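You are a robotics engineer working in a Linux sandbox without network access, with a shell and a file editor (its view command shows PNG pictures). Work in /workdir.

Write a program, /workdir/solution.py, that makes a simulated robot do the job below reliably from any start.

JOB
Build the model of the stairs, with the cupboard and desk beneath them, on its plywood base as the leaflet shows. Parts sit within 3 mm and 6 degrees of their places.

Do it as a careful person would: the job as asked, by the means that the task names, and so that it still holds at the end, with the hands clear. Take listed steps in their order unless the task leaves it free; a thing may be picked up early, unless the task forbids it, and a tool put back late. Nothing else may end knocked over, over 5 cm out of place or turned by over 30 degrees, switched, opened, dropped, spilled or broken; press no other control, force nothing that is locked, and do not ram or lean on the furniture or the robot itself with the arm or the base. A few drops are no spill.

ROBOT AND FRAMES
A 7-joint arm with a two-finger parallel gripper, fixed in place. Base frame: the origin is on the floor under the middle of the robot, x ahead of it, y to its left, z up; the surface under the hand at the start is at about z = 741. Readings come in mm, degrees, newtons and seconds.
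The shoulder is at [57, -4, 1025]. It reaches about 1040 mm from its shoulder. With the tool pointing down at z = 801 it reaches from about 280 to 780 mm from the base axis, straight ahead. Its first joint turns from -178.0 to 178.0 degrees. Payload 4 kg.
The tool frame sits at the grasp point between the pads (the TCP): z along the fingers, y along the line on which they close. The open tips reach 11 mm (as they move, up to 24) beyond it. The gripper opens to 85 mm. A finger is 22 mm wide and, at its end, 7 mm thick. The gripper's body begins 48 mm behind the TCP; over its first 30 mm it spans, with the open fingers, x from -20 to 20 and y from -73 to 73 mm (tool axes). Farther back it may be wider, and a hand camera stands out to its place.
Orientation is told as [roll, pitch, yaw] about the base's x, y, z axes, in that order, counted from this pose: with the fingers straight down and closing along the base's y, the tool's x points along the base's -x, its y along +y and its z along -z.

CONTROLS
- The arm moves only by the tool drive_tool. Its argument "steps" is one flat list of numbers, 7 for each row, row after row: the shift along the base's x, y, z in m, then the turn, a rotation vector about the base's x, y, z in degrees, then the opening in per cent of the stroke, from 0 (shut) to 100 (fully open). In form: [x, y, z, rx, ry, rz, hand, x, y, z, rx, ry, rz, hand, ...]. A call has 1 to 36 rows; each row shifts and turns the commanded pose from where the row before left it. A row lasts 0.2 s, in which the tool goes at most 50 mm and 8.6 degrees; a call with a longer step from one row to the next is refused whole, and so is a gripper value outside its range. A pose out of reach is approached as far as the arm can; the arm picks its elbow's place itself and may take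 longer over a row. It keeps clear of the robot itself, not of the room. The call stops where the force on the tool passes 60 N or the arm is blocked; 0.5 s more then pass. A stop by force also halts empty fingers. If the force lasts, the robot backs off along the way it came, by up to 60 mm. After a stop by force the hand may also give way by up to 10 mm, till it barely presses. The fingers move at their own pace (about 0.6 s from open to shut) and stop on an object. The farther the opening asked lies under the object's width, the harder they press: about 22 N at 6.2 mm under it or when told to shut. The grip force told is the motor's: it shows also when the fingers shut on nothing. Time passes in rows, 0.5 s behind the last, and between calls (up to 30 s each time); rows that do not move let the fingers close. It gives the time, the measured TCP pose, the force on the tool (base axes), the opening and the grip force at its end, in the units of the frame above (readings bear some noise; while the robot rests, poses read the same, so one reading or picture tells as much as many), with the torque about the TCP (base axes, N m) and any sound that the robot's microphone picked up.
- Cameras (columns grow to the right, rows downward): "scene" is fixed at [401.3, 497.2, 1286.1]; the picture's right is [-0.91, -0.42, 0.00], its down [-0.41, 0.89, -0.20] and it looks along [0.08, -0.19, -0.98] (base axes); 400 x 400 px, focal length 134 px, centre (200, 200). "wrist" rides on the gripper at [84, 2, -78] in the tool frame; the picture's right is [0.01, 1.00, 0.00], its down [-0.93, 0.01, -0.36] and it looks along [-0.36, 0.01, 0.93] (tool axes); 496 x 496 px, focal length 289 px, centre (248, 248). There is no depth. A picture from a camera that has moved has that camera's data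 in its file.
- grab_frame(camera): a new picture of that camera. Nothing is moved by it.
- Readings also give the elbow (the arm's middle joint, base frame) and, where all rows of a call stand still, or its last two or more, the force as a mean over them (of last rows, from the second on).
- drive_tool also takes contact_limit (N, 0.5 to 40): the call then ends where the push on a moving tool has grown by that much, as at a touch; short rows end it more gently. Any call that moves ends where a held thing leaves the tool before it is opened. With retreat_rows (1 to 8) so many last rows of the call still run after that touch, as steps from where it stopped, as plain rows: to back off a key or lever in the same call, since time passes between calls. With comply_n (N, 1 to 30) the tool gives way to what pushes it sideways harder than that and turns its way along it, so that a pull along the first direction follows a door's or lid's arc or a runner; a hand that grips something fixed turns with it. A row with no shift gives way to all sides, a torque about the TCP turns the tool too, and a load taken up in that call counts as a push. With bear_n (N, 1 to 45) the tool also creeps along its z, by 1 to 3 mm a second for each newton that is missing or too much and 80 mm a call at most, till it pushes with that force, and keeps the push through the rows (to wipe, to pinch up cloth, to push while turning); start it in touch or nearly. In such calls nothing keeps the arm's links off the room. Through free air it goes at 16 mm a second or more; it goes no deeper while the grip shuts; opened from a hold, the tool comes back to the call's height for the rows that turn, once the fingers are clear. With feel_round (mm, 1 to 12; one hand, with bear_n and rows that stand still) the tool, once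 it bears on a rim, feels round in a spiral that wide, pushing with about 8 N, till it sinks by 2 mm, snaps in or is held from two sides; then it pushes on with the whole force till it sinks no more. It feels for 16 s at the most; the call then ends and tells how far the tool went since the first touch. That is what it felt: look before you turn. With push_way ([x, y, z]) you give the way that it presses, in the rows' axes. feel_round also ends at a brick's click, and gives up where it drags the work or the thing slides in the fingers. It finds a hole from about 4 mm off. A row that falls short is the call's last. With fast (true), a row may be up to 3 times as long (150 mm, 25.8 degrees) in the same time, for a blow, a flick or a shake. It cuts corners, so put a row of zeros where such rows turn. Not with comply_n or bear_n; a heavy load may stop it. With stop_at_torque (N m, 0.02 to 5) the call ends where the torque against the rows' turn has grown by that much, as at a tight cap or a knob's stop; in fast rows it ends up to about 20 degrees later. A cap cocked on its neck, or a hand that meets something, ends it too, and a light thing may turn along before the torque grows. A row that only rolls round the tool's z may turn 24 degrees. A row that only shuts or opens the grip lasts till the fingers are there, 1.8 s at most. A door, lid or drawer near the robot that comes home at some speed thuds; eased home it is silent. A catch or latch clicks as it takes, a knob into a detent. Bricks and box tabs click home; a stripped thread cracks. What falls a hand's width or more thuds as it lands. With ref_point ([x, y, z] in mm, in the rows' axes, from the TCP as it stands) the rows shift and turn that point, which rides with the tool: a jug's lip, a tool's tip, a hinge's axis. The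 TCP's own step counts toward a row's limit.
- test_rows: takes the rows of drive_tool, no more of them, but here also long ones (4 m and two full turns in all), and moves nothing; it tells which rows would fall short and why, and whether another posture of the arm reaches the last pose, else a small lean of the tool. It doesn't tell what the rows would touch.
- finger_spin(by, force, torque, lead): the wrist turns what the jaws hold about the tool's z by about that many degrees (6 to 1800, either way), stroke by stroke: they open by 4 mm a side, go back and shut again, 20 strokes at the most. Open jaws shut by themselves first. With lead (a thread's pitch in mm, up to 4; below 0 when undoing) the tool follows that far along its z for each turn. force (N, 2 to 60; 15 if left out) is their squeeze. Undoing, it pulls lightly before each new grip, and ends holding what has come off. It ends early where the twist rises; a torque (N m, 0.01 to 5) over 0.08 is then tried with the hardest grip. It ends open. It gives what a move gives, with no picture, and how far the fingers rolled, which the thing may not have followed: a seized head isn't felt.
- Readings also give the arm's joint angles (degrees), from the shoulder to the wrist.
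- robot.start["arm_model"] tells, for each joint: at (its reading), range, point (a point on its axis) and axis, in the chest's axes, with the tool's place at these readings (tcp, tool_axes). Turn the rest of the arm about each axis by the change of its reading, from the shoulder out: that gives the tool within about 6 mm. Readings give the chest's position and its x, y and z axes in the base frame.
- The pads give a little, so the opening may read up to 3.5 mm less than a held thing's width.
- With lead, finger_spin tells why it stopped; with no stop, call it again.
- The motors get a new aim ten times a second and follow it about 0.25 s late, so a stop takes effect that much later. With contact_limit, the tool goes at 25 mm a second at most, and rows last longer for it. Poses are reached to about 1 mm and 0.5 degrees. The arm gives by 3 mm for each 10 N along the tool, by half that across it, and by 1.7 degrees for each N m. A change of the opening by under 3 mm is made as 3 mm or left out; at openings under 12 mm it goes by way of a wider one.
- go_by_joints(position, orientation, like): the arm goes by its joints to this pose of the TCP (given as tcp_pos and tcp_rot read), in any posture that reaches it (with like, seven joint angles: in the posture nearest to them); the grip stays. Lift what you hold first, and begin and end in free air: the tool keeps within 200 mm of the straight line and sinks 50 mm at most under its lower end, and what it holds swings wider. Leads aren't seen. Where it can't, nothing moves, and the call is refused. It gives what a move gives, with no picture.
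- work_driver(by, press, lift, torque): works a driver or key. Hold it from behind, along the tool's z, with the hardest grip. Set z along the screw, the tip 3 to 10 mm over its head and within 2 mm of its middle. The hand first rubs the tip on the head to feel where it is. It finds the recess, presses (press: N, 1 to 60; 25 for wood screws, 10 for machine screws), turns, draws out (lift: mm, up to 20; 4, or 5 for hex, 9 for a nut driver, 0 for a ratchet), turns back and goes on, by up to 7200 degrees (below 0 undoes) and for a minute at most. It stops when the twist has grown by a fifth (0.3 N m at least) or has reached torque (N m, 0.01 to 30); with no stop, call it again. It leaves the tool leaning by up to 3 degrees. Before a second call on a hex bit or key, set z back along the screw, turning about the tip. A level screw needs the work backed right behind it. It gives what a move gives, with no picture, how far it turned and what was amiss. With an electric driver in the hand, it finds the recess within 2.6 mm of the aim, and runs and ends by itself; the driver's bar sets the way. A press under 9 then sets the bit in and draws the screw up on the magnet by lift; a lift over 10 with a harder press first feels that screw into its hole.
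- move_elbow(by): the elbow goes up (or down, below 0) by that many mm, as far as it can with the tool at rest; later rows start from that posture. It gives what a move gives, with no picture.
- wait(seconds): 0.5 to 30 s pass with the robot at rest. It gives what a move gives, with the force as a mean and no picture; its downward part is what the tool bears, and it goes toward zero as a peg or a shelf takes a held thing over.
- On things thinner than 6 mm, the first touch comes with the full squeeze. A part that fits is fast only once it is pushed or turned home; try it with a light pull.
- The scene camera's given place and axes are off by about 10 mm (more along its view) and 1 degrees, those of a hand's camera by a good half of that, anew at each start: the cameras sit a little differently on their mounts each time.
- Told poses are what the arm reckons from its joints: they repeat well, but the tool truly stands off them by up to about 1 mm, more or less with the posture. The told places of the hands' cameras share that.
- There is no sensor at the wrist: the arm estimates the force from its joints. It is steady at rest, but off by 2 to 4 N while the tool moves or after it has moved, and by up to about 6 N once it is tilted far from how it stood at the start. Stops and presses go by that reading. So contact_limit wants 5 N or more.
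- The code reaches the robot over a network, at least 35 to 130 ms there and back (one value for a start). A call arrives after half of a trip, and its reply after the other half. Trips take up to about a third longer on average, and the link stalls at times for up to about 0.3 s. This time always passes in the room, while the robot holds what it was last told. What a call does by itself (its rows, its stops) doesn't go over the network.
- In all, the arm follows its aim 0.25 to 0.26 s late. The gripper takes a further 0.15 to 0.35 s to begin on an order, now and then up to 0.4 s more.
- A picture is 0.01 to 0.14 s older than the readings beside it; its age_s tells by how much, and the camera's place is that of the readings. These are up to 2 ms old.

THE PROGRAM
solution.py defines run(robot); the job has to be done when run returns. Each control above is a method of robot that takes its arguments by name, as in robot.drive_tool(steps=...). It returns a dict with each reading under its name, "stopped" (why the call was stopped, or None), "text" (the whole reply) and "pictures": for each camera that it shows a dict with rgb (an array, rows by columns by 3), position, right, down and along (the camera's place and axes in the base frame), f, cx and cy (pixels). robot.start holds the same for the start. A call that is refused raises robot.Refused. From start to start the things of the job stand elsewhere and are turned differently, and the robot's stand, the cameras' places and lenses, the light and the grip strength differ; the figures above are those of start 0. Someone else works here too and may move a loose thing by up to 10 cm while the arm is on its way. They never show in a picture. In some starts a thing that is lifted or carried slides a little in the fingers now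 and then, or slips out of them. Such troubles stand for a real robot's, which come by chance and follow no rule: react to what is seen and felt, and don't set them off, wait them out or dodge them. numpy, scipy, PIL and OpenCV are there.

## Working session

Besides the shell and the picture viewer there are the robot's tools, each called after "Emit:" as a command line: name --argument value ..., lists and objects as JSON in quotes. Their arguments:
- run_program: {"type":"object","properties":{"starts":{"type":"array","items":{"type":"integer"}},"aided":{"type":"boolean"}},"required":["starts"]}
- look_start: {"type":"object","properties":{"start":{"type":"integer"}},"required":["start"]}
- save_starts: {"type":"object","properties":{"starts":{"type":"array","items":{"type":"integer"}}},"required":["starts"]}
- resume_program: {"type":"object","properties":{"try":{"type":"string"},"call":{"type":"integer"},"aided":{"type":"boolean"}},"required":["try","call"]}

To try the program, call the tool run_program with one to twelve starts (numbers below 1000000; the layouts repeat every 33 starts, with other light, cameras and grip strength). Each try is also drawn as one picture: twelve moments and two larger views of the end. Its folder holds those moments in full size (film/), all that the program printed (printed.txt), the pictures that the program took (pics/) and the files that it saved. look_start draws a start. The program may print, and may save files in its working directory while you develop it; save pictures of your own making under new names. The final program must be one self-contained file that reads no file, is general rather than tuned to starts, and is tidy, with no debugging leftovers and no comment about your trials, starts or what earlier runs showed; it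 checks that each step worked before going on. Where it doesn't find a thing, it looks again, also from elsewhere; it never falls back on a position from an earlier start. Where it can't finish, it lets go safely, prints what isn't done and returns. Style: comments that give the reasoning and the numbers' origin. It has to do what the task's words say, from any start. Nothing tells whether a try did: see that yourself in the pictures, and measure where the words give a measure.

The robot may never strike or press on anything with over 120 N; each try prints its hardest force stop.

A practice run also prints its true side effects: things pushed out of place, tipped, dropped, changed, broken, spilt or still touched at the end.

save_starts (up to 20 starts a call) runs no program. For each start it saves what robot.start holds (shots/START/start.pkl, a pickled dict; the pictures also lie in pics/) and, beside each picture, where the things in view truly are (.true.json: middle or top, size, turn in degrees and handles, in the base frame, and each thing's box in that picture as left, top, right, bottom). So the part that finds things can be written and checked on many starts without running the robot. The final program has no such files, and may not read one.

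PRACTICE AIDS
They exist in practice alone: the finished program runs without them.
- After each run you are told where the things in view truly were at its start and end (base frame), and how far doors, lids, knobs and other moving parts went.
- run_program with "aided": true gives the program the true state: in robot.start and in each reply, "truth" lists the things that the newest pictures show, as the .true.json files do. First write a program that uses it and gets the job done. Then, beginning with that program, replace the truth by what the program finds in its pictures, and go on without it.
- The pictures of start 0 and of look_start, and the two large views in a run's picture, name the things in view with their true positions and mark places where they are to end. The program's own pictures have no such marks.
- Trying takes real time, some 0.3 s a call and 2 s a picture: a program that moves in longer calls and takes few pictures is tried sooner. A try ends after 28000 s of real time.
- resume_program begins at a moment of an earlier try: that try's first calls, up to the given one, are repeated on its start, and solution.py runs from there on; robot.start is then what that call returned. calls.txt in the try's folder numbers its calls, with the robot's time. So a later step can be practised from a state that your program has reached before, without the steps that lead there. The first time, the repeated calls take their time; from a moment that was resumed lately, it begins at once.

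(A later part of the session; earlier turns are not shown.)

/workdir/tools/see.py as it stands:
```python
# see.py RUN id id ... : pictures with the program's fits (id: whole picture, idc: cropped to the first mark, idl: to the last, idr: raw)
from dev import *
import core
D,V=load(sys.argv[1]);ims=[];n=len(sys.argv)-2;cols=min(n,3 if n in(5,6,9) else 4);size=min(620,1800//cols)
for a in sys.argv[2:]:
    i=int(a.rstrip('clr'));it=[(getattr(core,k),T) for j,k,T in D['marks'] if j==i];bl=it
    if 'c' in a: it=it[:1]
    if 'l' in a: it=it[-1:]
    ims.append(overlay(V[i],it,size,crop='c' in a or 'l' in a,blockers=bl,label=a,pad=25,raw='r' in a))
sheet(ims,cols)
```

Emit:
run_program --starts '[7,8,9,10]' --aided true

```text
start 7: the program ran to its end; ended at 1102 s after 512 calls; force stops 0; side effects: none; picture: runs/013_start7/film.png
truly, at the start (base frame, mm): model cupboard middle [213.0, 852.0, 762.0], turned -75.0 degrees; model desk leg middle [30.0, 499.0, 761.0], turned -70.0 degrees; model desk well middle [33.0, 765.0, 741.0], turned -105.0 degrees; model desk lid middle [-93.0, 694.0, 743.0], turned 124.0 degrees; wall string middle [127.0, 637.0, 819.0], turned -134.0 degrees; open string middle [69.0, 668.0, 813.0], turned -137.0 degrees; stair tread middle [360.0, 267.0, 744.0], turned 56.0 degrees; newel post middle [464.0, 89.0, 792.0], turned -44.0 degrees; stair tread middle [500.0, 186.0, 747.0], turned 46.0 degrees; baluster middle [377.0, 172.0, 786.0], turned -44.0 degrees; stair tread middle [455.0, 320.0, 747.0], turned 41.0 degrees; baluster middle [314.0, 233.0, 786.0], turned -44.0 degrees; stair tread middle [570.0, 237.0, 747.0], turned 42.0 degrees; baluster middle [435.0, 117.0, 786.0], turned -44.0 degrees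; stair tread middle [523.0, 380.0, 747.0], turned 39.0 degrees; baluster middle [406.0, 144.0, 786.0], turned -44.0 degrees
truly, at the end (base frame, mm): model cupboard middle [291.0, 506.0, 780.0], turned -44.0 degrees; model desk leg middle [359.0, 440.0, 771.0], turned -44.0 degrees; model desk well middle [334.0, 465.0, 799.0], turned -44.0 degrees; model desk lid middle [332.0, 463.0, 801.0], turned -44.0 degrees; wall string middle [323.0, 531.0, 826.0], turned -44.0 degrees; open string middle [267.0, 473.0, 823.0], turned -44.0 degrees; stair tread middle [365.0, 434.0, 905.0], turned 136.0 degrees; newel post middle [194.0, 544.0, 814.0], turned 79.0 degrees; stair tread middle [251.0, 545.0, 801.0], turned -44.0 degrees; baluster middle [280.0, 461.0, 886.0], turned 1.0 degrees; stair tread middle [279.0, 517.0, 827.0], turned -44.0 degrees; baluster middle [309.0, 433.0, 912.0], turned 1.0 degrees; stair tread middle [337.0, 462.0, 879.0], turned -45.0 degrees; baluster middle [251.0, 488.0, 860.0], turned 15.0 degrees; stair tread middle [308.0, 490.0, 853.0], turned -44.0 degrees; baluster middle [223.0, 516.0, 834.0], turned -14.0 degrees
Trying again: the fingers did not close on the tread.
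Trying again: the fingers did not close on the tread.
Trying again: the handrail is not where it was.

start 8: the program ran to its end; ended at 1196 s after 377 calls; force stops 0; side effects: none; picture: runs/013_start8/film.png
truly, at the start (base frame, mm): model cupboard middle [355.0, 405.0, 769.0], turned -22.0 degrees; model desk leg middle [463.0, 335.0, 768.0], turned -51.0 degrees; model desk well middle [510.0, 581.0, 748.0], turned -7.0 degrees; model desk lid middle [361.0, 592.0, 744.0], turned 58.0 degrees; wall string middle [526.0, 445.0, 826.0], turned 14.0 degrees; open string middle [539.0, 392.0, 823.0], turned 14.0 degrees; stair tread middle [564.0, -65.0, 754.0], turned 18.0 degrees; newel post middle [501.0, -135.0, 800.0], turned -76.0 degrees; stair tread middle [606.0, -177.0, 754.0], turned 18.0 degrees; baluster middle [491.0, -94.0, 794.0], turned -76.0 degrees; stair tread middle [660.0, -55.0, 754.0], turned 18.0 degrees; baluster middle [481.0, -49.0, 794.0], turned -76.0 degrees; stair tread middle [686.0, -180.0, 754.0], turned 27.0 degrees; baluster middle [520.0, -212.0, 794.0], turned -76.0 degrees; stair tread middle [726.0, -6.0, 754.0], turned 33.0 degrees; baluster middle [529.0, -251.0, 794.0], turned -76.0 degrees
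truly, at the end (base frame, mm): model cupboard middle [608.0, 193.0, 787.0], turned -75.0 degrees; model desk leg middle [630.0, 102.0, 778.0], turned -77.0 degrees; model desk well middle [622.0, 136.0, 806.0], turned -77.0 degrees; model desk lid middle [314.0, 620.0, 786.0], turned 150.0 degrees; wall string middle [526.0, 445.0, 826.0], turned 14.0 degrees; open string middle [538.0, 397.0, 823.0], turned 14.0 degrees; crate middle [397.0, 918.0, 762.0], turned -76.0 degrees
Trying again: the desk lid slipped out of the fingers.
Trying again: the desk lid slipped out of the fingers.
Trying again: the fingers did not close on the desk lid.
Trying again: the desk lid slipped out of the fingers.
Trying again: the desk lid does not go in.
Trying again: the desk lid slipped out of the fingers.
solution.py:1761: UserWarning: Gimbal lock detected. Setting third angle to zero since it is not possible to uniquely determine all angles.
  if move(part):
e(f"the {part.kind.name} could not be fitted")
<run_path>.Trouble: the desk lid could not be fitted

start 9: the program ran to its end; ended at 1203 s after 524 calls; force stops 0; side effects: none; picture: runs/013_start9/film.png
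truly, at the start (base frame, mm): model cupboard middle [236.0, 695.0, 778.0], turned 138.0 degrees; model desk leg middle [140.0, 433.0, 777.0], turned -77.0 degrees; model desk well middle [138.0, 742.0, 757.0], turned -102.0 degrees; model desk lid middle [34.0, 661.0, 753.0], turned 152.0 degrees; wall string middle [270.0, 562.0, 835.0], turned -136.0 degrees; open string middle [222.0, 608.0, 832.0], turned -141.0 degrees; stair tread middle [485.0, 220.0, 760.0], turned 60.0 degrees; newel post middle [592.0, 5.0, 808.0], turned -46.0 degrees; stair tread middle [590.0, 153.0, 763.0], turned 45.0 degrees; baluster middle [508.0, 91.0, 802.0], turned -46.0 degrees; stair tread middle [580.0, 254.0, 763.0], turned 39.0 degrees; baluster middle [536.0, 63.0, 802.0], turned -46.0 degrees; stair tread middle [680.0, 162.0, 763.0], turned 57.0 degrees; baluster middle [446.0, 154.0, 802.0], turned -46.0 degrees; stair tread middle [651.0, 311.0, 763.0], turned 39.0 degrees; baluster middle [479.0, 121.0, 802.0], turned -46.0 degrees
truly, at the end (base frame, mm): model cupboard middle [431.0, 427.0, 796.0], turned -46.0 degrees; model desk leg middle [497.0, 359.0, 787.0], turned 134.0 degrees; model desk lid middle [470.0, 382.0, 817.0], turned -45.0 degrees; wall string middle [464.0, 451.0, 842.0], turned -46.0 degrees; open string middle [406.0, 395.0, 839.0], turned -46.0 degrees; stair tread middle [391.0, 467.0, 817.0], turned -46.0 degrees; newel post middle [336.0, 468.0, 830.0], turned 106.0 degrees; stair tread middle [364.0, 496.0, 791.0], turned -46.0 degrees; baluster middle [391.0, 411.0, 876.0], turned -17.0 degrees; stair tread middle [475.0, 381.0, 895.0], turned -46.0 degrees; baluster middle [447.0, 354.0, 928.0], turned 15.0 degrees; stair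 tread middle [448.0, 410.0, 869.0], turned -46.0 degrees; baluster middle [419.0, 382.0, 902.0], turned -16.0 degrees; stair tread middle [420.0, 438.0, 843.0], turned -46.0 degrees; baluster middle [363.0, 439.0, 850.0], turned -16.0 degrees; stair tread middle [503.0, 353.0, 921.0], turned -46.0 degrees
Trying again: the handrail is not where it was.
Trying again: there is no free way for the arm.
Trying again: there is no free way for the arm.
Trying again: there is no free way for the arm.

start 10: the program ran to its end; ended at 4617 s after 1284 calls; force stops 0; side effects: sm wall is still touched; picture: runs/013_start10/film.png
truly, at the start (base frame, mm): model cupboard middle [360.0, 706.0, 776.0], turned -130.0 degrees; model desk leg middle [305.0, 408.0, 775.0], turned -107.0 degrees; model desk well middle [255.0, 673.0, 755.0], turned -102.0 degrees; model desk lid middle [162.0, 538.0, 760.0], turned -165.0 degrees; wall string middle [387.0, 530.0, 833.0], turned -148.0 degrees; open string middle [358.0, 577.0, 830.0], turned -148.0 degrees; stair tread middle [561.0, 110.0, 761.0], turned 15.0 degrees; newel post middle [539.0, -15.0, 807.0], turned -58.0 degrees; stair tread middle [650.0, 11.0, 761.0], turned 15.0 degrees; baluster middle [518.0, 19.0, 801.0], turned -58.0 degrees; stair tread middle [627.0, 162.0, 761.0], turned 38.0 degrees; baluster middle [471.0, 94.0, 801.0], turned -58.0 degrees; stair tread middle [706.0, 61.0, 761.0], turned 31.0 degrees; baluster middle [560.0, -49.0, 801.0], turned -58.0 degrees; stair tread middle [773.0, 241.0, 751.0], turned 41.0 degrees; baluster middle [495.0, 55.0, 801.0], turned -58.0 degrees
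truly, at the end (base frame, mm): model cupboard middle [490.0, 358.0, 799.0], turned -78.0 degrees; model desk leg middle [564.0, 284.0, 785.0], turned -58.0 degrees; model desk well middle [592.0, 368.0, 773.0], turned 77.0 degrees; model desk lid middle [492.0, 279.0, 764.0], turned -64.0 degrees; wall string middle [549.0, 385.0, 862.0], turned -58.0 degrees; open string middle [358.0, 577.0, 830.0], turned -148.0 degrees; stair tread middle [561.0, 110.0, 761.0], turned 15.0 degrees; newel post middle [539.0, -15.0, 807.0], turned -58.0 degrees; stair tread middle [650.0, 11.0, 761.0], turned 15.0 degrees; baluster middle [518.0, 19.0, 801.0], turned -58.0 degrees; stair tread middle [627.0, 162.0, 761.0], turned 38.0 degrees; baluster middle [471.0, 94.0, 801.0], turned -58.0 degrees; stair tread middle [706.0, 61.0, 761.0], turned 31.0 degrees; baluster middle [560.0, -49.0, 801.0], turned -58.0 degrees; stair tread middle [773.0, 241.0, 751.0], turned 41.0 degrees; baluster middle [495.0, 55.0, 801.0], turned -58.0 degrees
Trying again: the desk well slipped out of the fingers.
Trying again: there is no free way for the arm.
Trying again: the desk well is not where it was.
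Trying again: the arm does not get to its place.
Trying again: the wall string does not go in.
Trying again: the wall string does not go in.
Trying again: the wall string does not go in.
Trying again: the wall string does not go in.
Trying again: the wall string does not go in.
Trying again: the wall string does not go in.
Trying again: the wall string does not go in.
Trying again: the wall string does not go in.
Trying again: the wall string does not go in.
Trying again: the wall string does not go in.
Trying again: the wall string does not go in.
"the {part.kind.name} could not be fitted")
<run_path>.Trouble: the wall string could not be fitted
```

```bash
cd /workdir; rm -rf runs/*/pics; python3 tools/sm.py 013; grep -E '^ (aim off|down|felt)|^== |feel|sank|sink|INSPECT' runs/013_start8/notes.txt | cut -c1-230 | head -40
```

```text
013_start10 found 19 min 0.57 false 0.42 | 1:~28. 2:[out of the fingers][way for the arm].[not where it was]. 3:~65~67..~69.~70.~71.~72.~73... 4:[get to its place]~80..............[does not go in]...........~125.~126..[does not go in]..............[does not go in]..............[does not go in]~176..............[does not go in].~210.............[does not go in]..............[does not go in]..............[does not go in]..............[does not go in]..............[does not go in]..............[does not go in] !!<run_path>.Trouble: the wall string could not be fitted end:5809
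013_start7 found 19 min 0.65 false 0.57 | 3:SS. 11:[close on the tread][close on the tread]~116. 18:R.[not where it was]~170. 19: end:1113 review sup 0.64 off 1.3 rot 1.7
013_start8 found 19 min 0.58 false 0.55 | 3:~38[out of the fingers][out of the fingers][on the desk lid][out of the fingers]~71......~79.~80.~81.....[does not go in][out of the fingers]SR~101~102.SSSR~126. !!<run_path>.Trouble: the desk lid could not be fitted end:1562
013_start9 found 19 min 0.59 false 0.47 | 18:R.[not where it was]~139[way for the arm].~149[way for the arm].[way for the arm]... 19: end:1362 review sup 0.55 off 1.5 rot 0.6
== checkpoint 0 call 43 t 75.30 real 141
 aim off [-1.4 -0.1]
 down (-1.0 0.3 0.1 | -0.2 0.0 0.1) [ 0.6  0.  -0.2] True
INSPECT cupboard 0.69 (-0.5 0.2 -0.1 | -0.1 0.3 -0.1) TRUE [ 0.5 -0.3  0.6] foot 0.6 tilt 0
== checkpoint 1 call 61 t 134.80 real 180
 aim off [ 1.33 -0.43]
 down (0.3 -0.1 6.0 | 0.1 0.1 -0.3) [-0.4 -0.5  1.8] True
  [77] drive_tool the tool went since the first touch: [0.0, -0.1, -6.2] / stopped in row 2: it sank and bears again, or is held from two sides; the commanded pose is now the measured one
 felt (0.3 -0.1 -0.3 | -0.0 0.3 0.0) [ 1.3  0.9 -0.1] True
INSPECT desk leg 0.64 (0.2 -0.3 0.4 | -0.4 0.3 0.2) TRUE [ 0.6 -0.6  0.6] foot 0.6 tilt 0
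== checkpoint 2 call 81 t 172.90 real 211
 aim off [0.86 1.1 ]
 down (1.0 0.6 3.6 | 0.1 -0.0 0.0) [ 0.7 -0.7  0.1] True
 felt (0.2 -1.0 -0.4 | 0.2 -0.7 -1.3) [ 4.4 -0.4  4.1] False
INSPECT desk well 0.90 (0.1 -0.5 -0.3 | -0.0 -0.3 -0.3) TRUE [-0.7 -0.4  0.5] foot 0.6 tilt 0
== checkpoint 3 call 100 t 223.40 real 265
 aim off [ 1.33 -0.45]
 aim off [-0.53  1.3 ]
 down (-0.5 1.5 6.6 | 0.0 0.4 0.1) [ 0.2 -0.7  0.7] True
 felt (-0.6 0.9 5.6 | -0.2 -0.2 -1.2) [ 0.8 -4.1  6.2] False
 down (-0.7 0.7 7.1 | 0.0 0.3 -0.1) [ 0.8 -1.3  0.3] True
 felt (1.6 1.7 6.7 | -0.2 0.0 -1.9) [-1.6 -0.8  5.9] False
 down (-0.4 1.2 6.1 | 0.3 -0.1 -0.0) [ 1.3 -1.1  0.7] True
 felt (1.4 1.6 6.3 | -0.2 0.3 0.1) [-4.5  1.2  7.5] False
 down (0.6 0.8 6.5 | 0.1 -0.2 -0.5) [1.4 0.1 0.8] True
 felt (1.5 -0.9 6.3 | 0.3 -0.1 -1.1) [ 1.9 -0.4  4.8] False
 down (0.1 1.0 7.0 | 0.1 -0.1 -0.2) [ 1.  -0.6  1.3] True
 felt (0.1 0.7 7.0 | 0.2 -0.1 0.9) [0.2 0.2 7.3] False
 down (-0.1 -0.1 7.5 | -0.0 0.1 0.1) [ 0.4 -0.5  0.7] True
 felt (-0.6 0.1 6.6 | -0.3 0.3 -2.0) [-1.6 -3.6  6.6] False
 down (-0.6 -0.4 7.3 | 0.1 0.3 0.2) [ 0.7 -1.5  1.5] True
 felt (-0.8 -4.1 5.4 | 0.6 -0.0 0.7) [0.3 0.9 6.2] False
 down (1.6 0.7 7.6 | -0.0 -0.1 0.0) [ 1.  -0.7  1.1] True
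 felt (-0.1 2.2 7.1 | -0.5 0.0 -0.6) [-2.4 -4.2  7. ] False
 down (0.9 1.3 7.3 | 0.2 -0.1 0.1) [ 0.1 -0.6  0.7] True
 felt (-1.5 0.1 4.3 | -0.2 -0.2 0.1) [-0.6 -1.   7.4] False
 down (-0.3 1.1 5.4 | 0.3 0.2 0.2) [ 1.2 -1.1  0.4] True
 felt (-3.2 -3.4 5.1 | 0.3 -0.2 2.6) [-0.6 -6.7  7.1] False
 down (-0.9 0.4 5.5 | -0.2 0.2 0.2) [ 1.1 -0.7  0.8] True
 felt (1.5 0.4 5.8 | -0.0 0.3 -1.1) [1.5 1.9 4.7] False
```

```bash
cd /workdir; sed -n '/checkpoint 3 /,/checkpoint end/p' runs/013_start8/notes.txt | grep -vE '^ (sight|hover|down|felt|aim)' | cut -c1-175 | head -62
```

```text
== checkpoint 3 call 100 t 223.40 real 265
pick desk lid 2.90 1.20 0.52 1.19 73.50 73.50 (0.0 -7.1 12.2 | -166.4 0.0 0.0)
 remeasure 36 0.78 0.78 122 0.99 (-452.9 -149.1 -10.6 | -12.2 -0.1 134.9)
 decoy 0.60 0.78
 remeasure 37 0.83 0.88 136 0.99 (-453.3 -149.5 -10.7 | -11.8 -0.1 134.8)
 at (0.0 -0.0 0.6 | 0.0 -0.2 -0.2) [ 0.6  0.9 -1. ]
 shut 54.10 (2.2 0.2 -8.3 | -0.7 0.3 0.1) [ 0.  -2.2 10.2] 82.80
 held 38 0.42 115 (-2.7 0.1 7.6 | -1.1 -0.8 0.0) 52.70 TRUE [2.5 1.3 1.5] foot -5.8 tilt 3
  [109] drive_tool stopped in row 26: the held thing left the tool; the commanded pose is now the measured one
TROUBLE the desk lid slipped out of the fingers
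 hunt [39, 40, 41] 0.77 (-183.7 -178.7 7.8 | -11.8 0.3 -118.5)
 hunt [42, 43, 44] 0.87 (-183.9 -178.6 7.8 | -11.8 0.2 -118.5)
pick desk lid 3.35 1.20 0.96 1.19 67.50 73.50 (0.0 -7.1 12.2 | 166.4 0.0 -180.0)
 remeasure 45 0.92 0.92 109 0.99 (-183.8 -179.1 -10.3 | -11.8 0.0 -118.5)
 decoy 0.74 0.91
 remeasure 46 0.87 0.84 136 0.99 (-184.0 -178.9 -10.7 | -11.7 0.0 -118.5)
 at (0.1 0.7 0.1 | 0.0 -0.0 -0.0) [ 0.7 -0.9 -0.3]
 shut 54.40 (0.5 -0.4 -7.2 | 0.9 0.1 -0.2) [-2.6 -1.8 12.4] 82.80
  [129] drive_tool stopped in row 6: the held thing left the tool; the commanded pose is now the measured one
TROUBLE the desk lid slipped out of the fingers
 hunt [47, 48, 49] 0.85 (-186.4 -178.2 7.8 | -11.3 0.2 -117.7)
 hunt [50, 51, 52] 0.87 (-186.3 -178.1 7.5 | -11.8 0.2 -117.8)
pick desk lid 3.35 1.20 0.96 1.19 67.50 73.50 (0.0 -7.1 12.2 | 166.4 0.0 -180.0)
 remeasure 53 0.90 0.90 110 0.98 (-186.1 -178.5 -10.7 | -11.7 -0.0 -117.8)
 decoy 0.73 0.89
 remeasure 54 0.89 0.88 136 0.99 (-186.5 -178.3 -10.8 | -11.7 0.0 -117.8)
 at (0.3 -0.1 0.2 | 0.0 0.1 0.2) [ 0.2 -0.4  1.1]
 shut 27.50 (1.3 -7.5 -22.7 | -0.9 0.4 -0.1) [-2.1  6.1 36.4] 80.30
TROUBLE the fingers did not close on the desk lid
 hunt [55, 56, 57] 0.81 (-183.0 -177.3 7.3 | -11.3 0.2 -121.8)
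 hunt [58, 59, 60] 0.84 (-183.0 -177.4 7.5 | -11.6 0.1 -121.9)
pick desk lid 3.83 1.20 1.45 1.19 63.50 73.50 (0.0 -7.1 12.2 | 166.4 0.0 -180.0)
 remeasure 61 0.91 0.91 111 0.99 (-182.8 -177.6 -10.6 | -11.7 -0.1 -122.0)
 decoy 0.73 0.90
 remeasure 62 0.89 0.87 136 0.99 (-182.8 -177.5 -10.8 | -11.7 0.0 -121.9)
 at (-0.5 -0.7 -0.6 | 0.2 -0.1 -0.1) [0.7 0.  0.7]
 shut 54.70 (-0.3 -1.0 -7.0 | 0.7 -0.1 -0.2) [-0.6 -2.7 12.9] 82.90
  [170] drive_tool stopped in row 6: the held thing left the tool; the commanded pose is now the measured one
TROUBLE the desk lid slipped out of the fingers
 hunt [63, 64, 65] 0.81 (-192.0 -173.4 7.5 | -11.4 0.3 -127.9)
 hunt [66, 67, 68] 0.86 (-192.4 -173.3 7.7 | -11.7 0.1 -128.0)
pick desk lid 4.81 2.87 0.75 1.19 73.50 73.50 (25.0 -7.1 12.2 | 166.4 0.0 -180.0)
 remeasure 69 0.90 0.90 104 0.98 (-191.9 -173.7 -10.7 | -11.7 -0.0 -128.0)
 decoy 0.74 0.88
 remeasure 70 0.88 0.87 140 0.99 (-192.1 -173.3 -10.7 | -11.7 -0.0 -128.0)
 at (-0.2 -0.1 1.1 | 0.1 -0.2 -0.1) [ 1.6 -1.4 -0.1]
 shut 54.40 (0.3 0.4 -6.3 | 0.7 -0.1 0.3) [-2.3 -4.6 13.6] 83.10
 held 71 0.55 122 (1.1 0.2 5.6 | -0.9 -0.2 0.1) 52.70 TRUE [0.3 0.6 0.7] foot -6.9 tilt 6
 held 72 0.57 121 (-0.2 -0.3 -0.1 | -0.1 -0.4 0.3) 52.70 TRUE [-1.1  0.3  0.9] foot -6.8 tilt 16
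 held 73 0.55 122 (-0.2 -0.1 0.2 | -0.3 -0.1 0.0) 52.70 TRUE [-0.8 -0.3  0.6] foot -7.2 tilt 16
  [198] drive_tool the tool went since the first touch: [-1.2, 0.0, -0.6]
 held 74 0.56 122 (-0.2 -0.2 -0.2 | 0.1 -0.8 0.2) 52.70 TRUE [-1.6 -0.4  1. ] foot -6.9 tilt 16
  [203] drive_tool the tool went since the first touch: [0.7, -1.7, -0.3]
 held 75 0.54 122 (-0.1 -0.2 0.3 | -0.3 -0.5 -0.1) 52.70 TRUE [-0.8 -0.1  0.5] foot -6.3 tilt 16
  [208] drive_tool the tool went since the first touch: [0.6, -1.8, 0.1]
 held 76 0.56 121 (-0.2 -0.2 0.2 | -0.0 -0.5 0.1) 52.70 TRUE [-1.  -0.5  1.3] foot -6.8 tilt 16
  [213] drive_tool the tool went since the first touch: [-2.3, -1.2, 0.1]
 held 77 0.56 122 (-0.2 -0.1 -0.1 | 0.2 -1.0 0.1) 52.70 TRUE [-1.2 -0.   0.7] foot -7.0 tilt 16
  [218] drive_tool the tool went since the first touch: [-0.1, 0.0, 0.2]
 held 78 0.56 122 (-0.2 -0.4 -0.1 | -0.5 -1.4 0.2) 52.70 TRUE [-0.9 -0.5  0.8] foot -6.4 tilt 17
  [223] drive_tool the tool went since the first touch: [-0.9, 0.1, -0.6]
 held 79 0.57 122 (2.2 -0.1 1.2 | -0.2 -0.2 -0.2) 52.70 TRUE [-0.3 -2.8  1.2] foot -6.0 tilt 15
```

```bash
cd /workdir/tools; python3 see.py 013_start8 70c 71c 71cr 72cr 38c 38cr 36c 69c; cd ..; grep -A6 -h 'pick desk lid' runs/01[013]*/notes.txt | grep -E 'pick|shut|held' | cut -c1-120 | awk '{printf "%s%s", $0, (/shut/? " ":"\n")}' | grep -v '^pick.*xx' | paste - - | sed 's/pick desk lid//; s/TRUE.*//' | cut -c1-210 | head -30
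```

```text
 3.05 0.00 1.23 1.82 73.50 73.50 (0.0 -6.5 9.9 | -166.4 0.0 0.0)	 shut 51.60 (0.2 -0.3 -0.7 | 0.2 -0.1 0.3) [-0.3  0.3  1.3] 21.70 pick desk lid 2.75 0.00 0.93 1.82 73.50 73.50 (0.0 -6.5 9.9 | -166.4 0.0 0.0)
 shut 51.60 (0.5 -0.3 -0.9 | -0.2 0.0 -0.1) [-0.3 -0.5  0.5] 21.70  2.68 0.00 0.86 1.82 73.50 73.50 (0.0 -6.5 9.9 | -166.4 0.0 0.0)	 shut 51.60 (0.2 -0.1 -0.5 | 0.1 0.1 0.1) [ 0.5 -0.1 -0.3] 22.10 pick desk lid
 3.13 0.50 0.99 1.63 73.50 73.50 (0.0 -6.9 11.4 | 166.4 0.0 -180.0)	 shut 57.10 (-0.6 0.1 -1.4 | 0.0 0.0 0.2) [-0.2 -0.5  1.4] 21.50  held 70 0.80 116 (0.6 -0.1 1.3 | -0.2 0.3 0.1) 57.10 
 held 71 0.71 117 (0.5 -0.1 1.5 | -0.3 0.4 0.1) 56.90 
 shut 56.70 (-0.7 -0.9 -1.6 | 0.1 0.2 0.3) [-0.5 -1.4  2.5] 24.20  held 51 0.81 83 (1.4 -0.4 1.2 | -0.9 0.4 -0.2) 56.70 
 2.05 0.00 0.98 1.07 73.50 73.50 (0.0 -6.5 9.9 | -166.4 0.0 0.0)	 shut 57.60 (0.2 0.1 -0.3 | -0.1 -0.1 0.0) [-0.6 -0.8  0.1] 71.20  held 38 0.88 115 (-0.2 0.3 0.0 | 0.0 0.1 -0.1) 57.60 
 held 39 0.85 115 (-0.2 0.4 0.1 | 0.1 0.1 -0.1) 57.60 
 shut 56.80 (1.5 1.0 -3.0 | -0.1 0.3 0.3) [ 0.2 -2.3  4.5] 58.40  held 38 0.88 101 (-0.7 0.7 2.7 | 0.8 -0.2 0.5) 56.80 
 4.12 1.35 1.12 1.65 73.50 73.50 (5.2 -7.3 13.2 | -165.9 14.6 3.6)	 shut 56.70 (-0.2 0.0 -1.3 | -0.1 0.1 0.0) [-0.2 -0.2  1.7] 25.10  held 38 0.66 82 (0.4 0.3 0.7 | -0.0 0.5 -0.0) 56.70 
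 held 39 0.70 83 (0.4 0.4 0.8 | 0.0 0.3 -0.1) 56.70 
 shut 57.60 (0.2 -0.2 -1.0 | -0.3 0.1 -0.1) [-1.   0.2  3.8] 87.80  held 44 0.86 99 (0.1 -0.2 0.5 | 0.6 -0.2 0.0) 57.60 
 2.92 0.75 0.87 1.30 73.50 73.50 (-5.2 -6.8 11.0 | 165.9 14.6 176.4)	 shut 57.60 (-0.3 -0.1 0.2 | 0.0 -0.1 0.1) [ 1.3 -1.6 -0.6] 51.80  held 38 0.84 83 (0.4 -0.0 0.3 | -0.1 0.0 -0.2) 57.60 
 held 39 0.79 83 (0.4 -0.1 0.2 | 0.1 -0.1 -0.0) 57.60 
 shut 57.60 (-0.5 -0.7 -0.3 | -0.1 0.0 0.2) [0.1 0.7 0.5] 70.20  held 44 0.88 115 (0.5 0.4 0.4 | 0.4 0.1 -0.2) 57.60 
 5.08 3.02 0.95 1.12 73.50 73.50 (19.8 -7.3 13.2 | 165.9 14.6 176.4)	 shut 54.80 (-0.5 1.3 -6.2 | 0.7 0.1 -0.2) [-0.7 -2.   9.5] 51.50  held 65 0.43 111 (1.7 -0.3 5.8 | 3.7 -1.0 0.8) 54.00 
 4.15 1.95 0.82 1.38 73.50 73.50 (-5.2 -7.6 14.3 | -165.9 -14.6 -3.6)	 shut 56.90 (0.0 0.4 -1.2 | -0.0 0.1 0.1) [ 0.8 -0.5  2.6] 75.90  held 52 0.90 126 (0.6 0.3 1.3 | -0.3 0.1 -0.4) 56.90 
 2.90 1.20 0.52 1.19 73.50 73.50 (0.0 -7.1 12.2 | -166.4 0.0 0.0)	 shut 54.10 (2.2 0.2 -8.3 | -0.7 0.3 0.1) [ 0.  -2.2 10.2] 82.80  held 38 0.42 115 (-2.7 0.1 7.6 | -1.1 -0.8 0.0) 52.70 
 3.35 1.20 0.96 1.19 67.50 73.50 (0.0 -7.1 12.2 | 166.4 0.0 -180.0)	 shut 54.40 (0.5 -0.4 -7.2 | 0.9 0.1 -0.2) [-2.6 -1.8 12.4] 82.80   [129] drive_tool stopped in row 6: the held thing left the tool; the comma
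 3.35 1.20 0.96 1.19 67.50 73.50 (0.0 -7.1 12.2 | 166.4 0.0 -180.0)	 shut 27.50 (1.3 -7.5 -22.7 | -0.9 0.4 -0.1) [-2.1  6.1 36.4] 80.30 pick desk lid 3.83 1.20 1.45 1.19 63.50 73.50 (0.0 -7.1 12.2 | 166.4 0.0 -
 shut 54.70 (-0.3 -1.0 -7.0 | 0.7 -0.1 -0.2) [-0.6 -2.7 12.9] 82.90   [170] drive_tool stopped in row 6: the held thing left the tool; the commanded pose is now the measured one	 4.81 2.87 0.75 1.19 73.50 73.50
 shut 54.40 (0.3 0.4 -6.3 | 0.7 -0.1 0.3) [-2.3 -4.6 13.6] 83.10  held 71 0.55 122 (1.1 0.2 5.6 | -0.9 -0.2 0.1) 52.70 
 shut 52.40 (0.8 -0.3 -1.9 | -0.1 -0.1 -0.0) [ 0.3 -1.5  3. ] 81.90  held 101 0.47 104 (-0.9 -0.2 -1.0 | 6.5 -1.1 -0.6) 52.00 
 shut 52.00 (0.8 -0.3 -1.0 | 0.0 0.1 0.0) [ 1.6 -1.1  3.4] 83.30  3.11 1.20 0.72 1.19 73.50 73.50 (0.0 -7.1 12.2 | -166.4 0.0 0.0)	 shut 56.90 (0.3 -0.3 -0.9 | -0.1 -0.1 0.1) [0.8 0.4 2.7] 79.40  held 38 0.81 8
```

View /workdir/v/a.png

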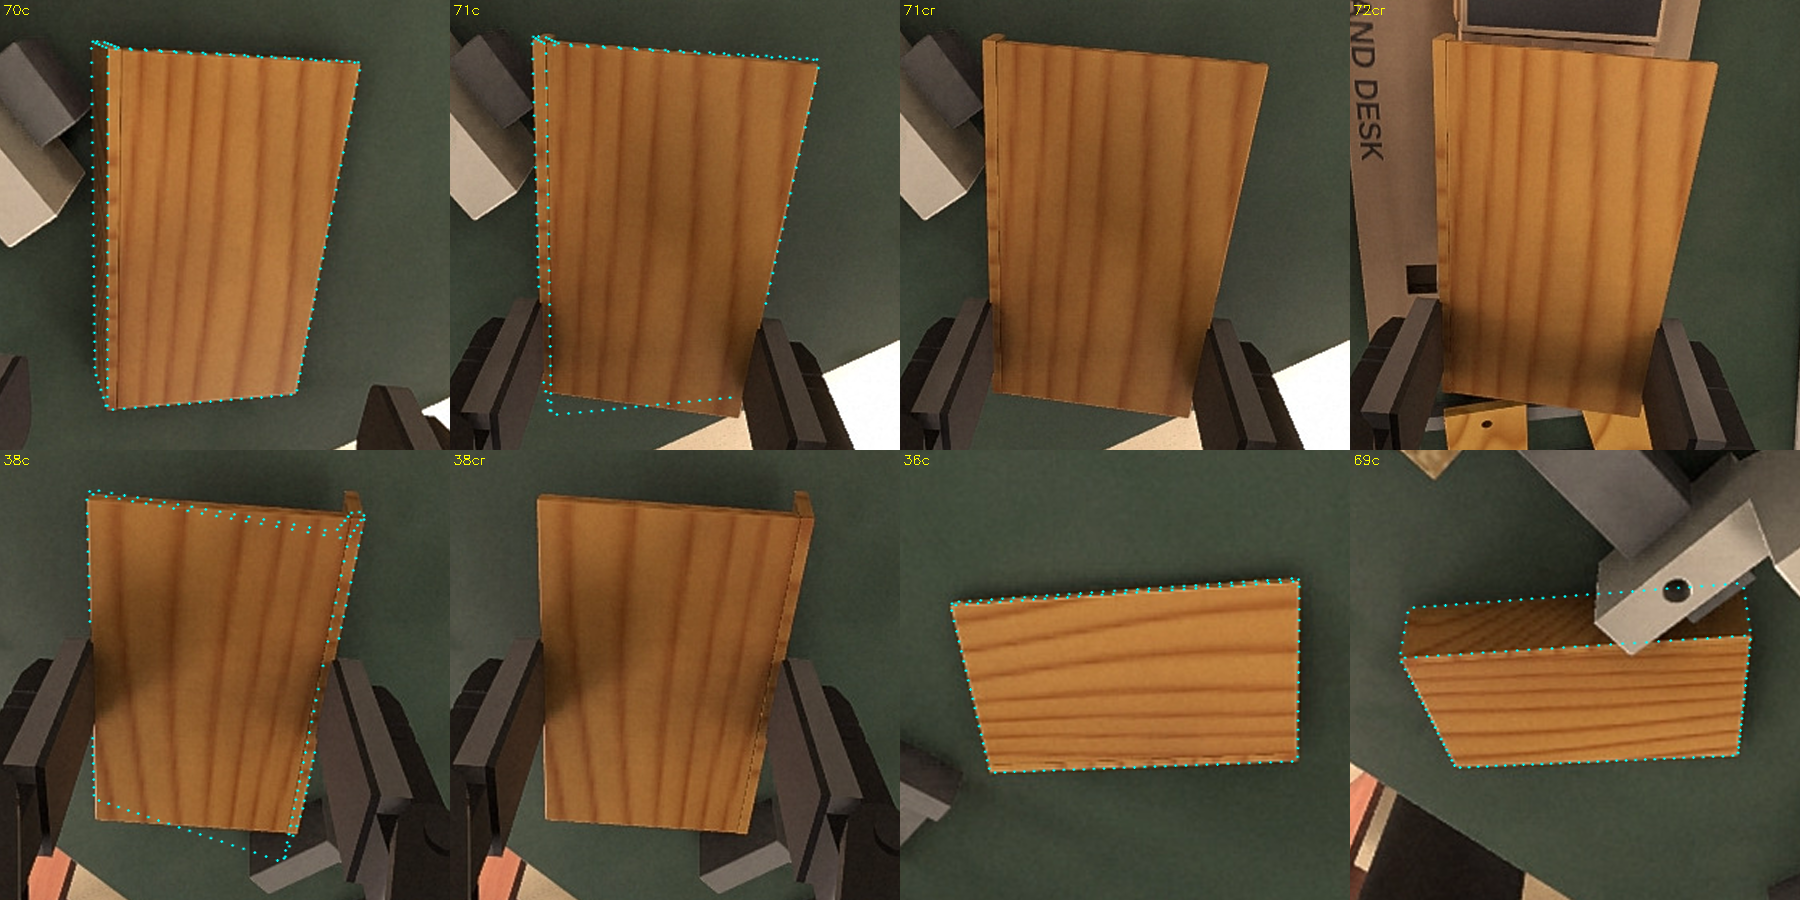

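```bash
cd /workdir; sed -n '/checkpoint 2 /,/does not go in/p' runs/013_start10/notes.txt | grep -vE '^ (sight|hover|aim|decoy)' | cut -c1-165 | head -72; echo; sed -n '/checkpoint 11 /,/checkpoint 12/p' runs/013_start7/notes.txt | grep -vE '^ (sight|hover|aim)' | cut -c1-165 | head -24
```

```text
== checkpoint 2 call 81 t 172.30 real 214
pick desk well 1.79 0.00 1.03 0.77 66 66 (0.0 0.0 22.6 | 180.0 0.0 180.0)
 remeasure 30 0.89 0.89 217 0.99 (-406.5 -55.8 -18.8 | -0.0 0.2 -44.5)
 remeasure 31 0.88 0.89 201 0.97 (-405.7 -55.9 -18.1 | 0.2 0.1 -44.4)
 at (-0.5 0.3 0.7 | -0.0 0.0 0.1) [ 0.3 -1.7  0.2]
 shut 49.90 (-0.6 0.2 0.5 | -0.0 0.0 0.1) [ 0.9 -1.6 -0.3] 51.50
 held 32 0.90 160 (0.5 -0.3 0.0 | 0.2 0.0 -0.2) 49.90 TRUE [0.5 0.9 0.3] foot 0.4 tilt 0
  [90] drive_tool heard: thud / stopped in row 10: the held thing left the tool; the commanded pose is now the measured one
TROUBLE the desk well slipped out of the fingers
 hunt [33, 34, 35] 0.84 (-334.6 -47.2 -0.5 | 0.4 0.1 146.8)
 hunt [36, 37, 38] 0.88 (-334.5 -47.1 -0.6 | -0.1 -0.0 146.8)
pick desk well 9.87 4.00 2.70 3.18 19.40 19.40 (43.0 0.0 30.8 | 180.0 0.0 90.0)
 remeasure 39 0.90 0.90 206 0.98 (-334.4 -47.1 -18.3 | -0.2 -0.3 146.8)
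 remeasure 40 0.88 0.86 195 0.98 (-334.4 -46.7 -18.2 | -0.1 -0.2 146.8)
 at (-0.1 -0.5 0.2 | -0.0 0.1 -0.1) [ 0.9 -1.2  1.1]
 shut 3.60 (-0.1 -0.5 0.2 | -0.0 0.1 -0.1) [ 0.7 -1.3  1.2] 47.30
 held 41 0.86 141 (-0.2 -0.1 0.1 | 0.1 0.3 -0.2) 3.60 TRUE [-0.9 -0.   0.9] foot 1.2 tilt 0
TROUBLE there is no free way for the arm
 held 42 0.86 141 (-0.2 -0.1 0.2 | 0.1 0.3 -0.1) 3.60 TRUE [-0.9 -0.5  1. ] foot 0.3 tilt 1
 down (-0.1 -0.1 0.1 | 0.1 -0.1 0.3) [ 1.8 -1.3  1.4] True
 hunt [43, 44, 45] 0.86 (-334.5 -47.3 -0.4 | -0.1 -0.0 147.0)
 hunt [46, 47, 48] 0.87 (-334.4 -47.5 -0.4 | -0.1 -0.1 147.0)
pick desk well 8.64 4.00 1.46 3.18 19.40 19.40 (43.0 0.0 30.8 | 180.0 0.0 90.0)
 remeasure 49 0.90 0.90 206 0.99 (-334.7 -47.7 -18.2 | -0.2 -0.3 147.1)
 remeasure 50 0.48 0.05 200 0.01 (-334.6 -47.7 -18.1 | -0.2 -0.4 147.1)
TROUBLE the desk well is not where it was
 hunt [51, 52, 53] 0.86 (-383.3 33.5 -0.3 | 0.1 0.1 147.6)
 hunt [54, 55, 56] 0.88 (-383.2 33.9 -0.2 | 0.2 -0.1 -32.4)
pick desk well 2.64 0.75 0.81 1.08 66 66 (-5.6 0.0 24.7 | 180.0 -15.0 0.0)
 remeasure 57 0.90 0.90 224 0.99 (-383.4 33.6 -18.3 | -0.3 0.1 147.7)
 remeasure 58 0.89 0.88 196 0.98 (-383.2 33.8 -18.4 | -0.3 -0.0 147.6)
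 at (-0.3 -0.8 0.1 | 0.1 -0.0 -0.1) [ 0.4 -1.2  1.3]
 shut 49.90 (0.3 -0.8 -1.1 | 0.1 -0.0 -0.1) [ 0.2 -2.3  4.3] 51.20
 held 59 0.88 168 (0.1 -0.2 1.1 | 0.2 0.2 -0.1) 49.90 TRUE [ 0.  -0.4  0.9] foot 1.1 tilt 0
 held 60 0.81 168 (-0.0 -0.2 1.2 | 0.2 0.3 -0.1) 49.90 TRUE [0.2 0.  0.5] foot 0.6 tilt 0
 held 61 0.80 168 (0.0 -0.2 1.2 | 0.1 0.3 -0.1) 49.90 TRUE [0.3 0.8 0.9] foot 1.0 tilt 0
 down (-1.0 0.8 4.4 | -0.3 -0.1 0.1) [-1.3 -1.9 -1.5] True
  [164] drive_tool the tool went since the first touch: [-0.7, -1.9, 0.1]
 felt (0.8 -0.2 0.1 | 0.5 -0.4 0.2) [-1.3  0.4  6.9] False
INSPECT desk well 0.88 (0.2 -0.5 -0.3 | 0.0 -0.5 0.1) TRUE [-0.1  0.1  0.3] foot 0.3 tilt 0
== checkpoint 3 call 168 t 405.90 real 428
pick desk lid 5.08 3.02 0.95 1.12 73.50 73.50 (19.8 -7.3 13.2 | 165.9 14.6 176.4)
 remeasure 63 0.88 0.88 123 0.99 (-338.0 -208.3 -1.1 | -1.6 5.3 -107.0)
 remeasure 64 0.86 0.86 133 0.99 (-338.2 -208.4 -1.3 | -1.6 5.8 -106.9)
 at (0.4 0.1 -0.1 | -0.2 -0.0 -0.1) [-1.6  0.5  0. ]
 shut 54.80 (-0.5 1.3 -6.2 | 0.7 0.1 -0.2) [-0.7 -2.   9.5] 51.50
 held 65 0.43 111 (1.7 -0.3 5.8 | 3.7 -1.0 0.8) 54.00 TRUE [-0.6  0.8  0.7] foot -4.7 tilt 9
 held 66 0.41 111 (-0.1 0.1 -0.1 | -0.2 -0.2 -0.1) 54.00 TRUE [-1.2 -0.7 -0. ] foot -6.6 tilt 13
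 held 67 0.48 116 (6.1 0.3 -1.9 | -0.4 -0.7 -0.2) 54.00 TRUE [ 2.6 -6.5  0.4] foot -6.2 tilt 13
 down (-0.7 0.6 7.1 | -0.0 0.0 -0.0) [ 1.3 -2.3  0. ] True
  [184] drive_tool the tool went since the first touch: [-0.1, 2.5, -2.1]
 felt (-2.9 2.1 4.9 | -0.5 -0.1 -0.3) [-4.  -1.6  7.5] False
 held 68 0.39 118 (0.0 0.0 -0.4 | -0.0 -0.1 -0.2) 54.40 TRUE [ 2.9 -5.8  0.4] foot -5.4 tilt 12
 down (-0.8 0.6 5.4 | 0.1 -0.2 0.4) [ 1.6 -0.2 -0.5] True
  [189] drive_tool the tool went since the first touch: [2.7, -2.1, 0.5]
 felt (2.6 2.6 5.9 | 0.2 0.1 -1.2) [-2.2  2.6  4.5] False
 held 69 0.42 87 (-6.9 -0.9 -2.1 | -2.8 -0.8 -0.4) 54.40 TRUE [ 0.3 -0.3 -1.6] foot -5.7 tilt 12
 down (-0.0 0.4 5.5 | -0.0 -0.1 0.0) [ 0.1 -1.  -0.8] True
  [194] drive_tool the tool went since the first touch: [-0.9, 0.8, 0.1]
 felt (-1.1 -0.5 5.5 | -0.6 -0.1 1.3) [-3.  -5.5  6.1] False
 held 70 0.49 91 (4.7 -0.1 -0.4 | 0.4 2.1 0.4) 54.40 TRUE [ 2.4 -4.2 -1.2] foot -4.7 tilt 10
 down (0.1 0.2 10.6 | 0.2 0.2 -0.1) [-1.7 -3.5  0.7] True
  [199] drive_tool the tool went since the first touch: [-0.5, -1.6, 0.0]
 felt (0.9 -0.9 10.5 | 0.3 0.0 0.7) [ 0.8 -3.9  5.5] False
 held 71 0.44 87 (-3.1 -0.3 -0.3 | -3.2 -1.1 0.5) 54.00 TRUE [ 0.5 -1.9 -1.6] foot -5.0 tilt 12
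 down (-0.2 0.1 11.1 | -0.3 -0.1 -0.0) [-0.4 -3.4  1.2] True
  [204] drive_tool the tool went since the first touch: [1.4, -2.5, -0.7]
 felt (2.6 -0.4 10.3 | -0.1 -0.0 0.3) [-2.  -4.1  6.1] False
 held 72 0.46 86 (-1.7 0.4 -2.4 | 0.3 -1.5 0.3) 54.00 TRUE [-0.5 -0.6 -4. ] foot -7.0 tilt 9
 down (-0.9 0.2 13.7 | 0.1 0.0 0.6) [-0.2 -0.2  1.4] True
  [209] drive_tool the tool went since the first touch: [0.8, 0.6, -0.2]
 felt (-0.7 1.6 13.2 | -0.1 0.0 -1.0) [-5.3 -5.1  7.7] False

== checkpoint 11 call 286 t 629.40 real 629
pick tread 9.46 4.39 4.17 0.91 49 59 (-2.3 -41.9 23.6 | 173.8 -14.9 91.6)
 remeasure 98 0.95 0.95 139 0.98 (210.1 -122.8 -11.3 | 2.3 14.0 -80.3)
 remeasure 99 0.96 0.96 116 0.98 (210.2 -122.6 -11.4 | 2.3 14.0 -80.3)
 at (-0.8 -0.1 -7.5 | 0.0 -0.0 0.2) [-1.5  2.4 -1.7]
 shut 49.20 (-0.8 -0.1 -7.5 | 0.0 -0.0 0.2) [-1.5  2.4 -1.7] 0.00
TROUBLE the fingers did not close on the tread
 hunt [100, 101, 102] 0.86 (209.8 -122.7 6.9 | 2.4 13.8 -80.3)
 hunt [103, 104, 105] 0.88 (209.9 -122.7 6.7 | -2.4 -14.1 99.8)
pick tread 8.52 4.39 3.23 0.91 49 59 (-2.3 -41.9 23.6 | 173.8 -14.9 91.6)
 remeasure 106 0.95 0.95 139 0.98 (209.9 -123.0 -11.3 | 2.4 14.0 -80.2)
 remeasure 107 0.95 0.96 116 0.98 (210.2 -122.5 -11.2 | 2.3 14.1 -80.3)
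 at (-2.0 -1.4 -2.0 | -0.1 -0.3 -0.0) [-2.4  3.8 -1.4]
 shut 49.20 (-2.0 -1.4 -2.0 | -0.1 -0.3 -0.0) [-2.4  3.8 -1.4] 0.00
TROUBLE the fingers did not close on the tread
 hunt [108, 109, 110] 0.84 (209.8 -122.7 6.7 | 2.4 13.8 -80.3)
 hunt [111, 112, 113] 0.88 (209.9 -122.8 6.8 | 2.4 14.1 -80.3)
pick tread 8.61 4.39 3.31 0.91 49 59 (-2.3 -41.9 23.6 | 173.8 -14.9 91.6)
 remeasure 114 0.95 0.95 139 0.98 (209.8 -123.0 -11.2 | 2.3 14.0 -80.3)
 remeasure 115 0.95 0.96 116 0.98 (209.9 -122.5 -11.2 | 2.3 14.0 -80.3)
 at (-2.1 -0.9 -2.0 | -0.2 -0.2 -0.1) [-5.2  4.3  3.3]
 shut 43.20 (0.2 -0.4 -0.8 | 0.1 0.0 0.1) [-1.8  1.6  2.7] 75.90
 held 116 0.94 100 (2.3 -0.0 1.3 | 0.3 -0.2 -0.4) 43.20 TRUE [-0.1 -0.2  0.5] foot 0.6 tilt 14
 held 117 0.85 101 (-0.0 -0.1 -0.1 | 0.0 -0.0 0.0) 43.20 TRUE [-0.6 -0.2  0.7] foot 0.7 tilt 1
```

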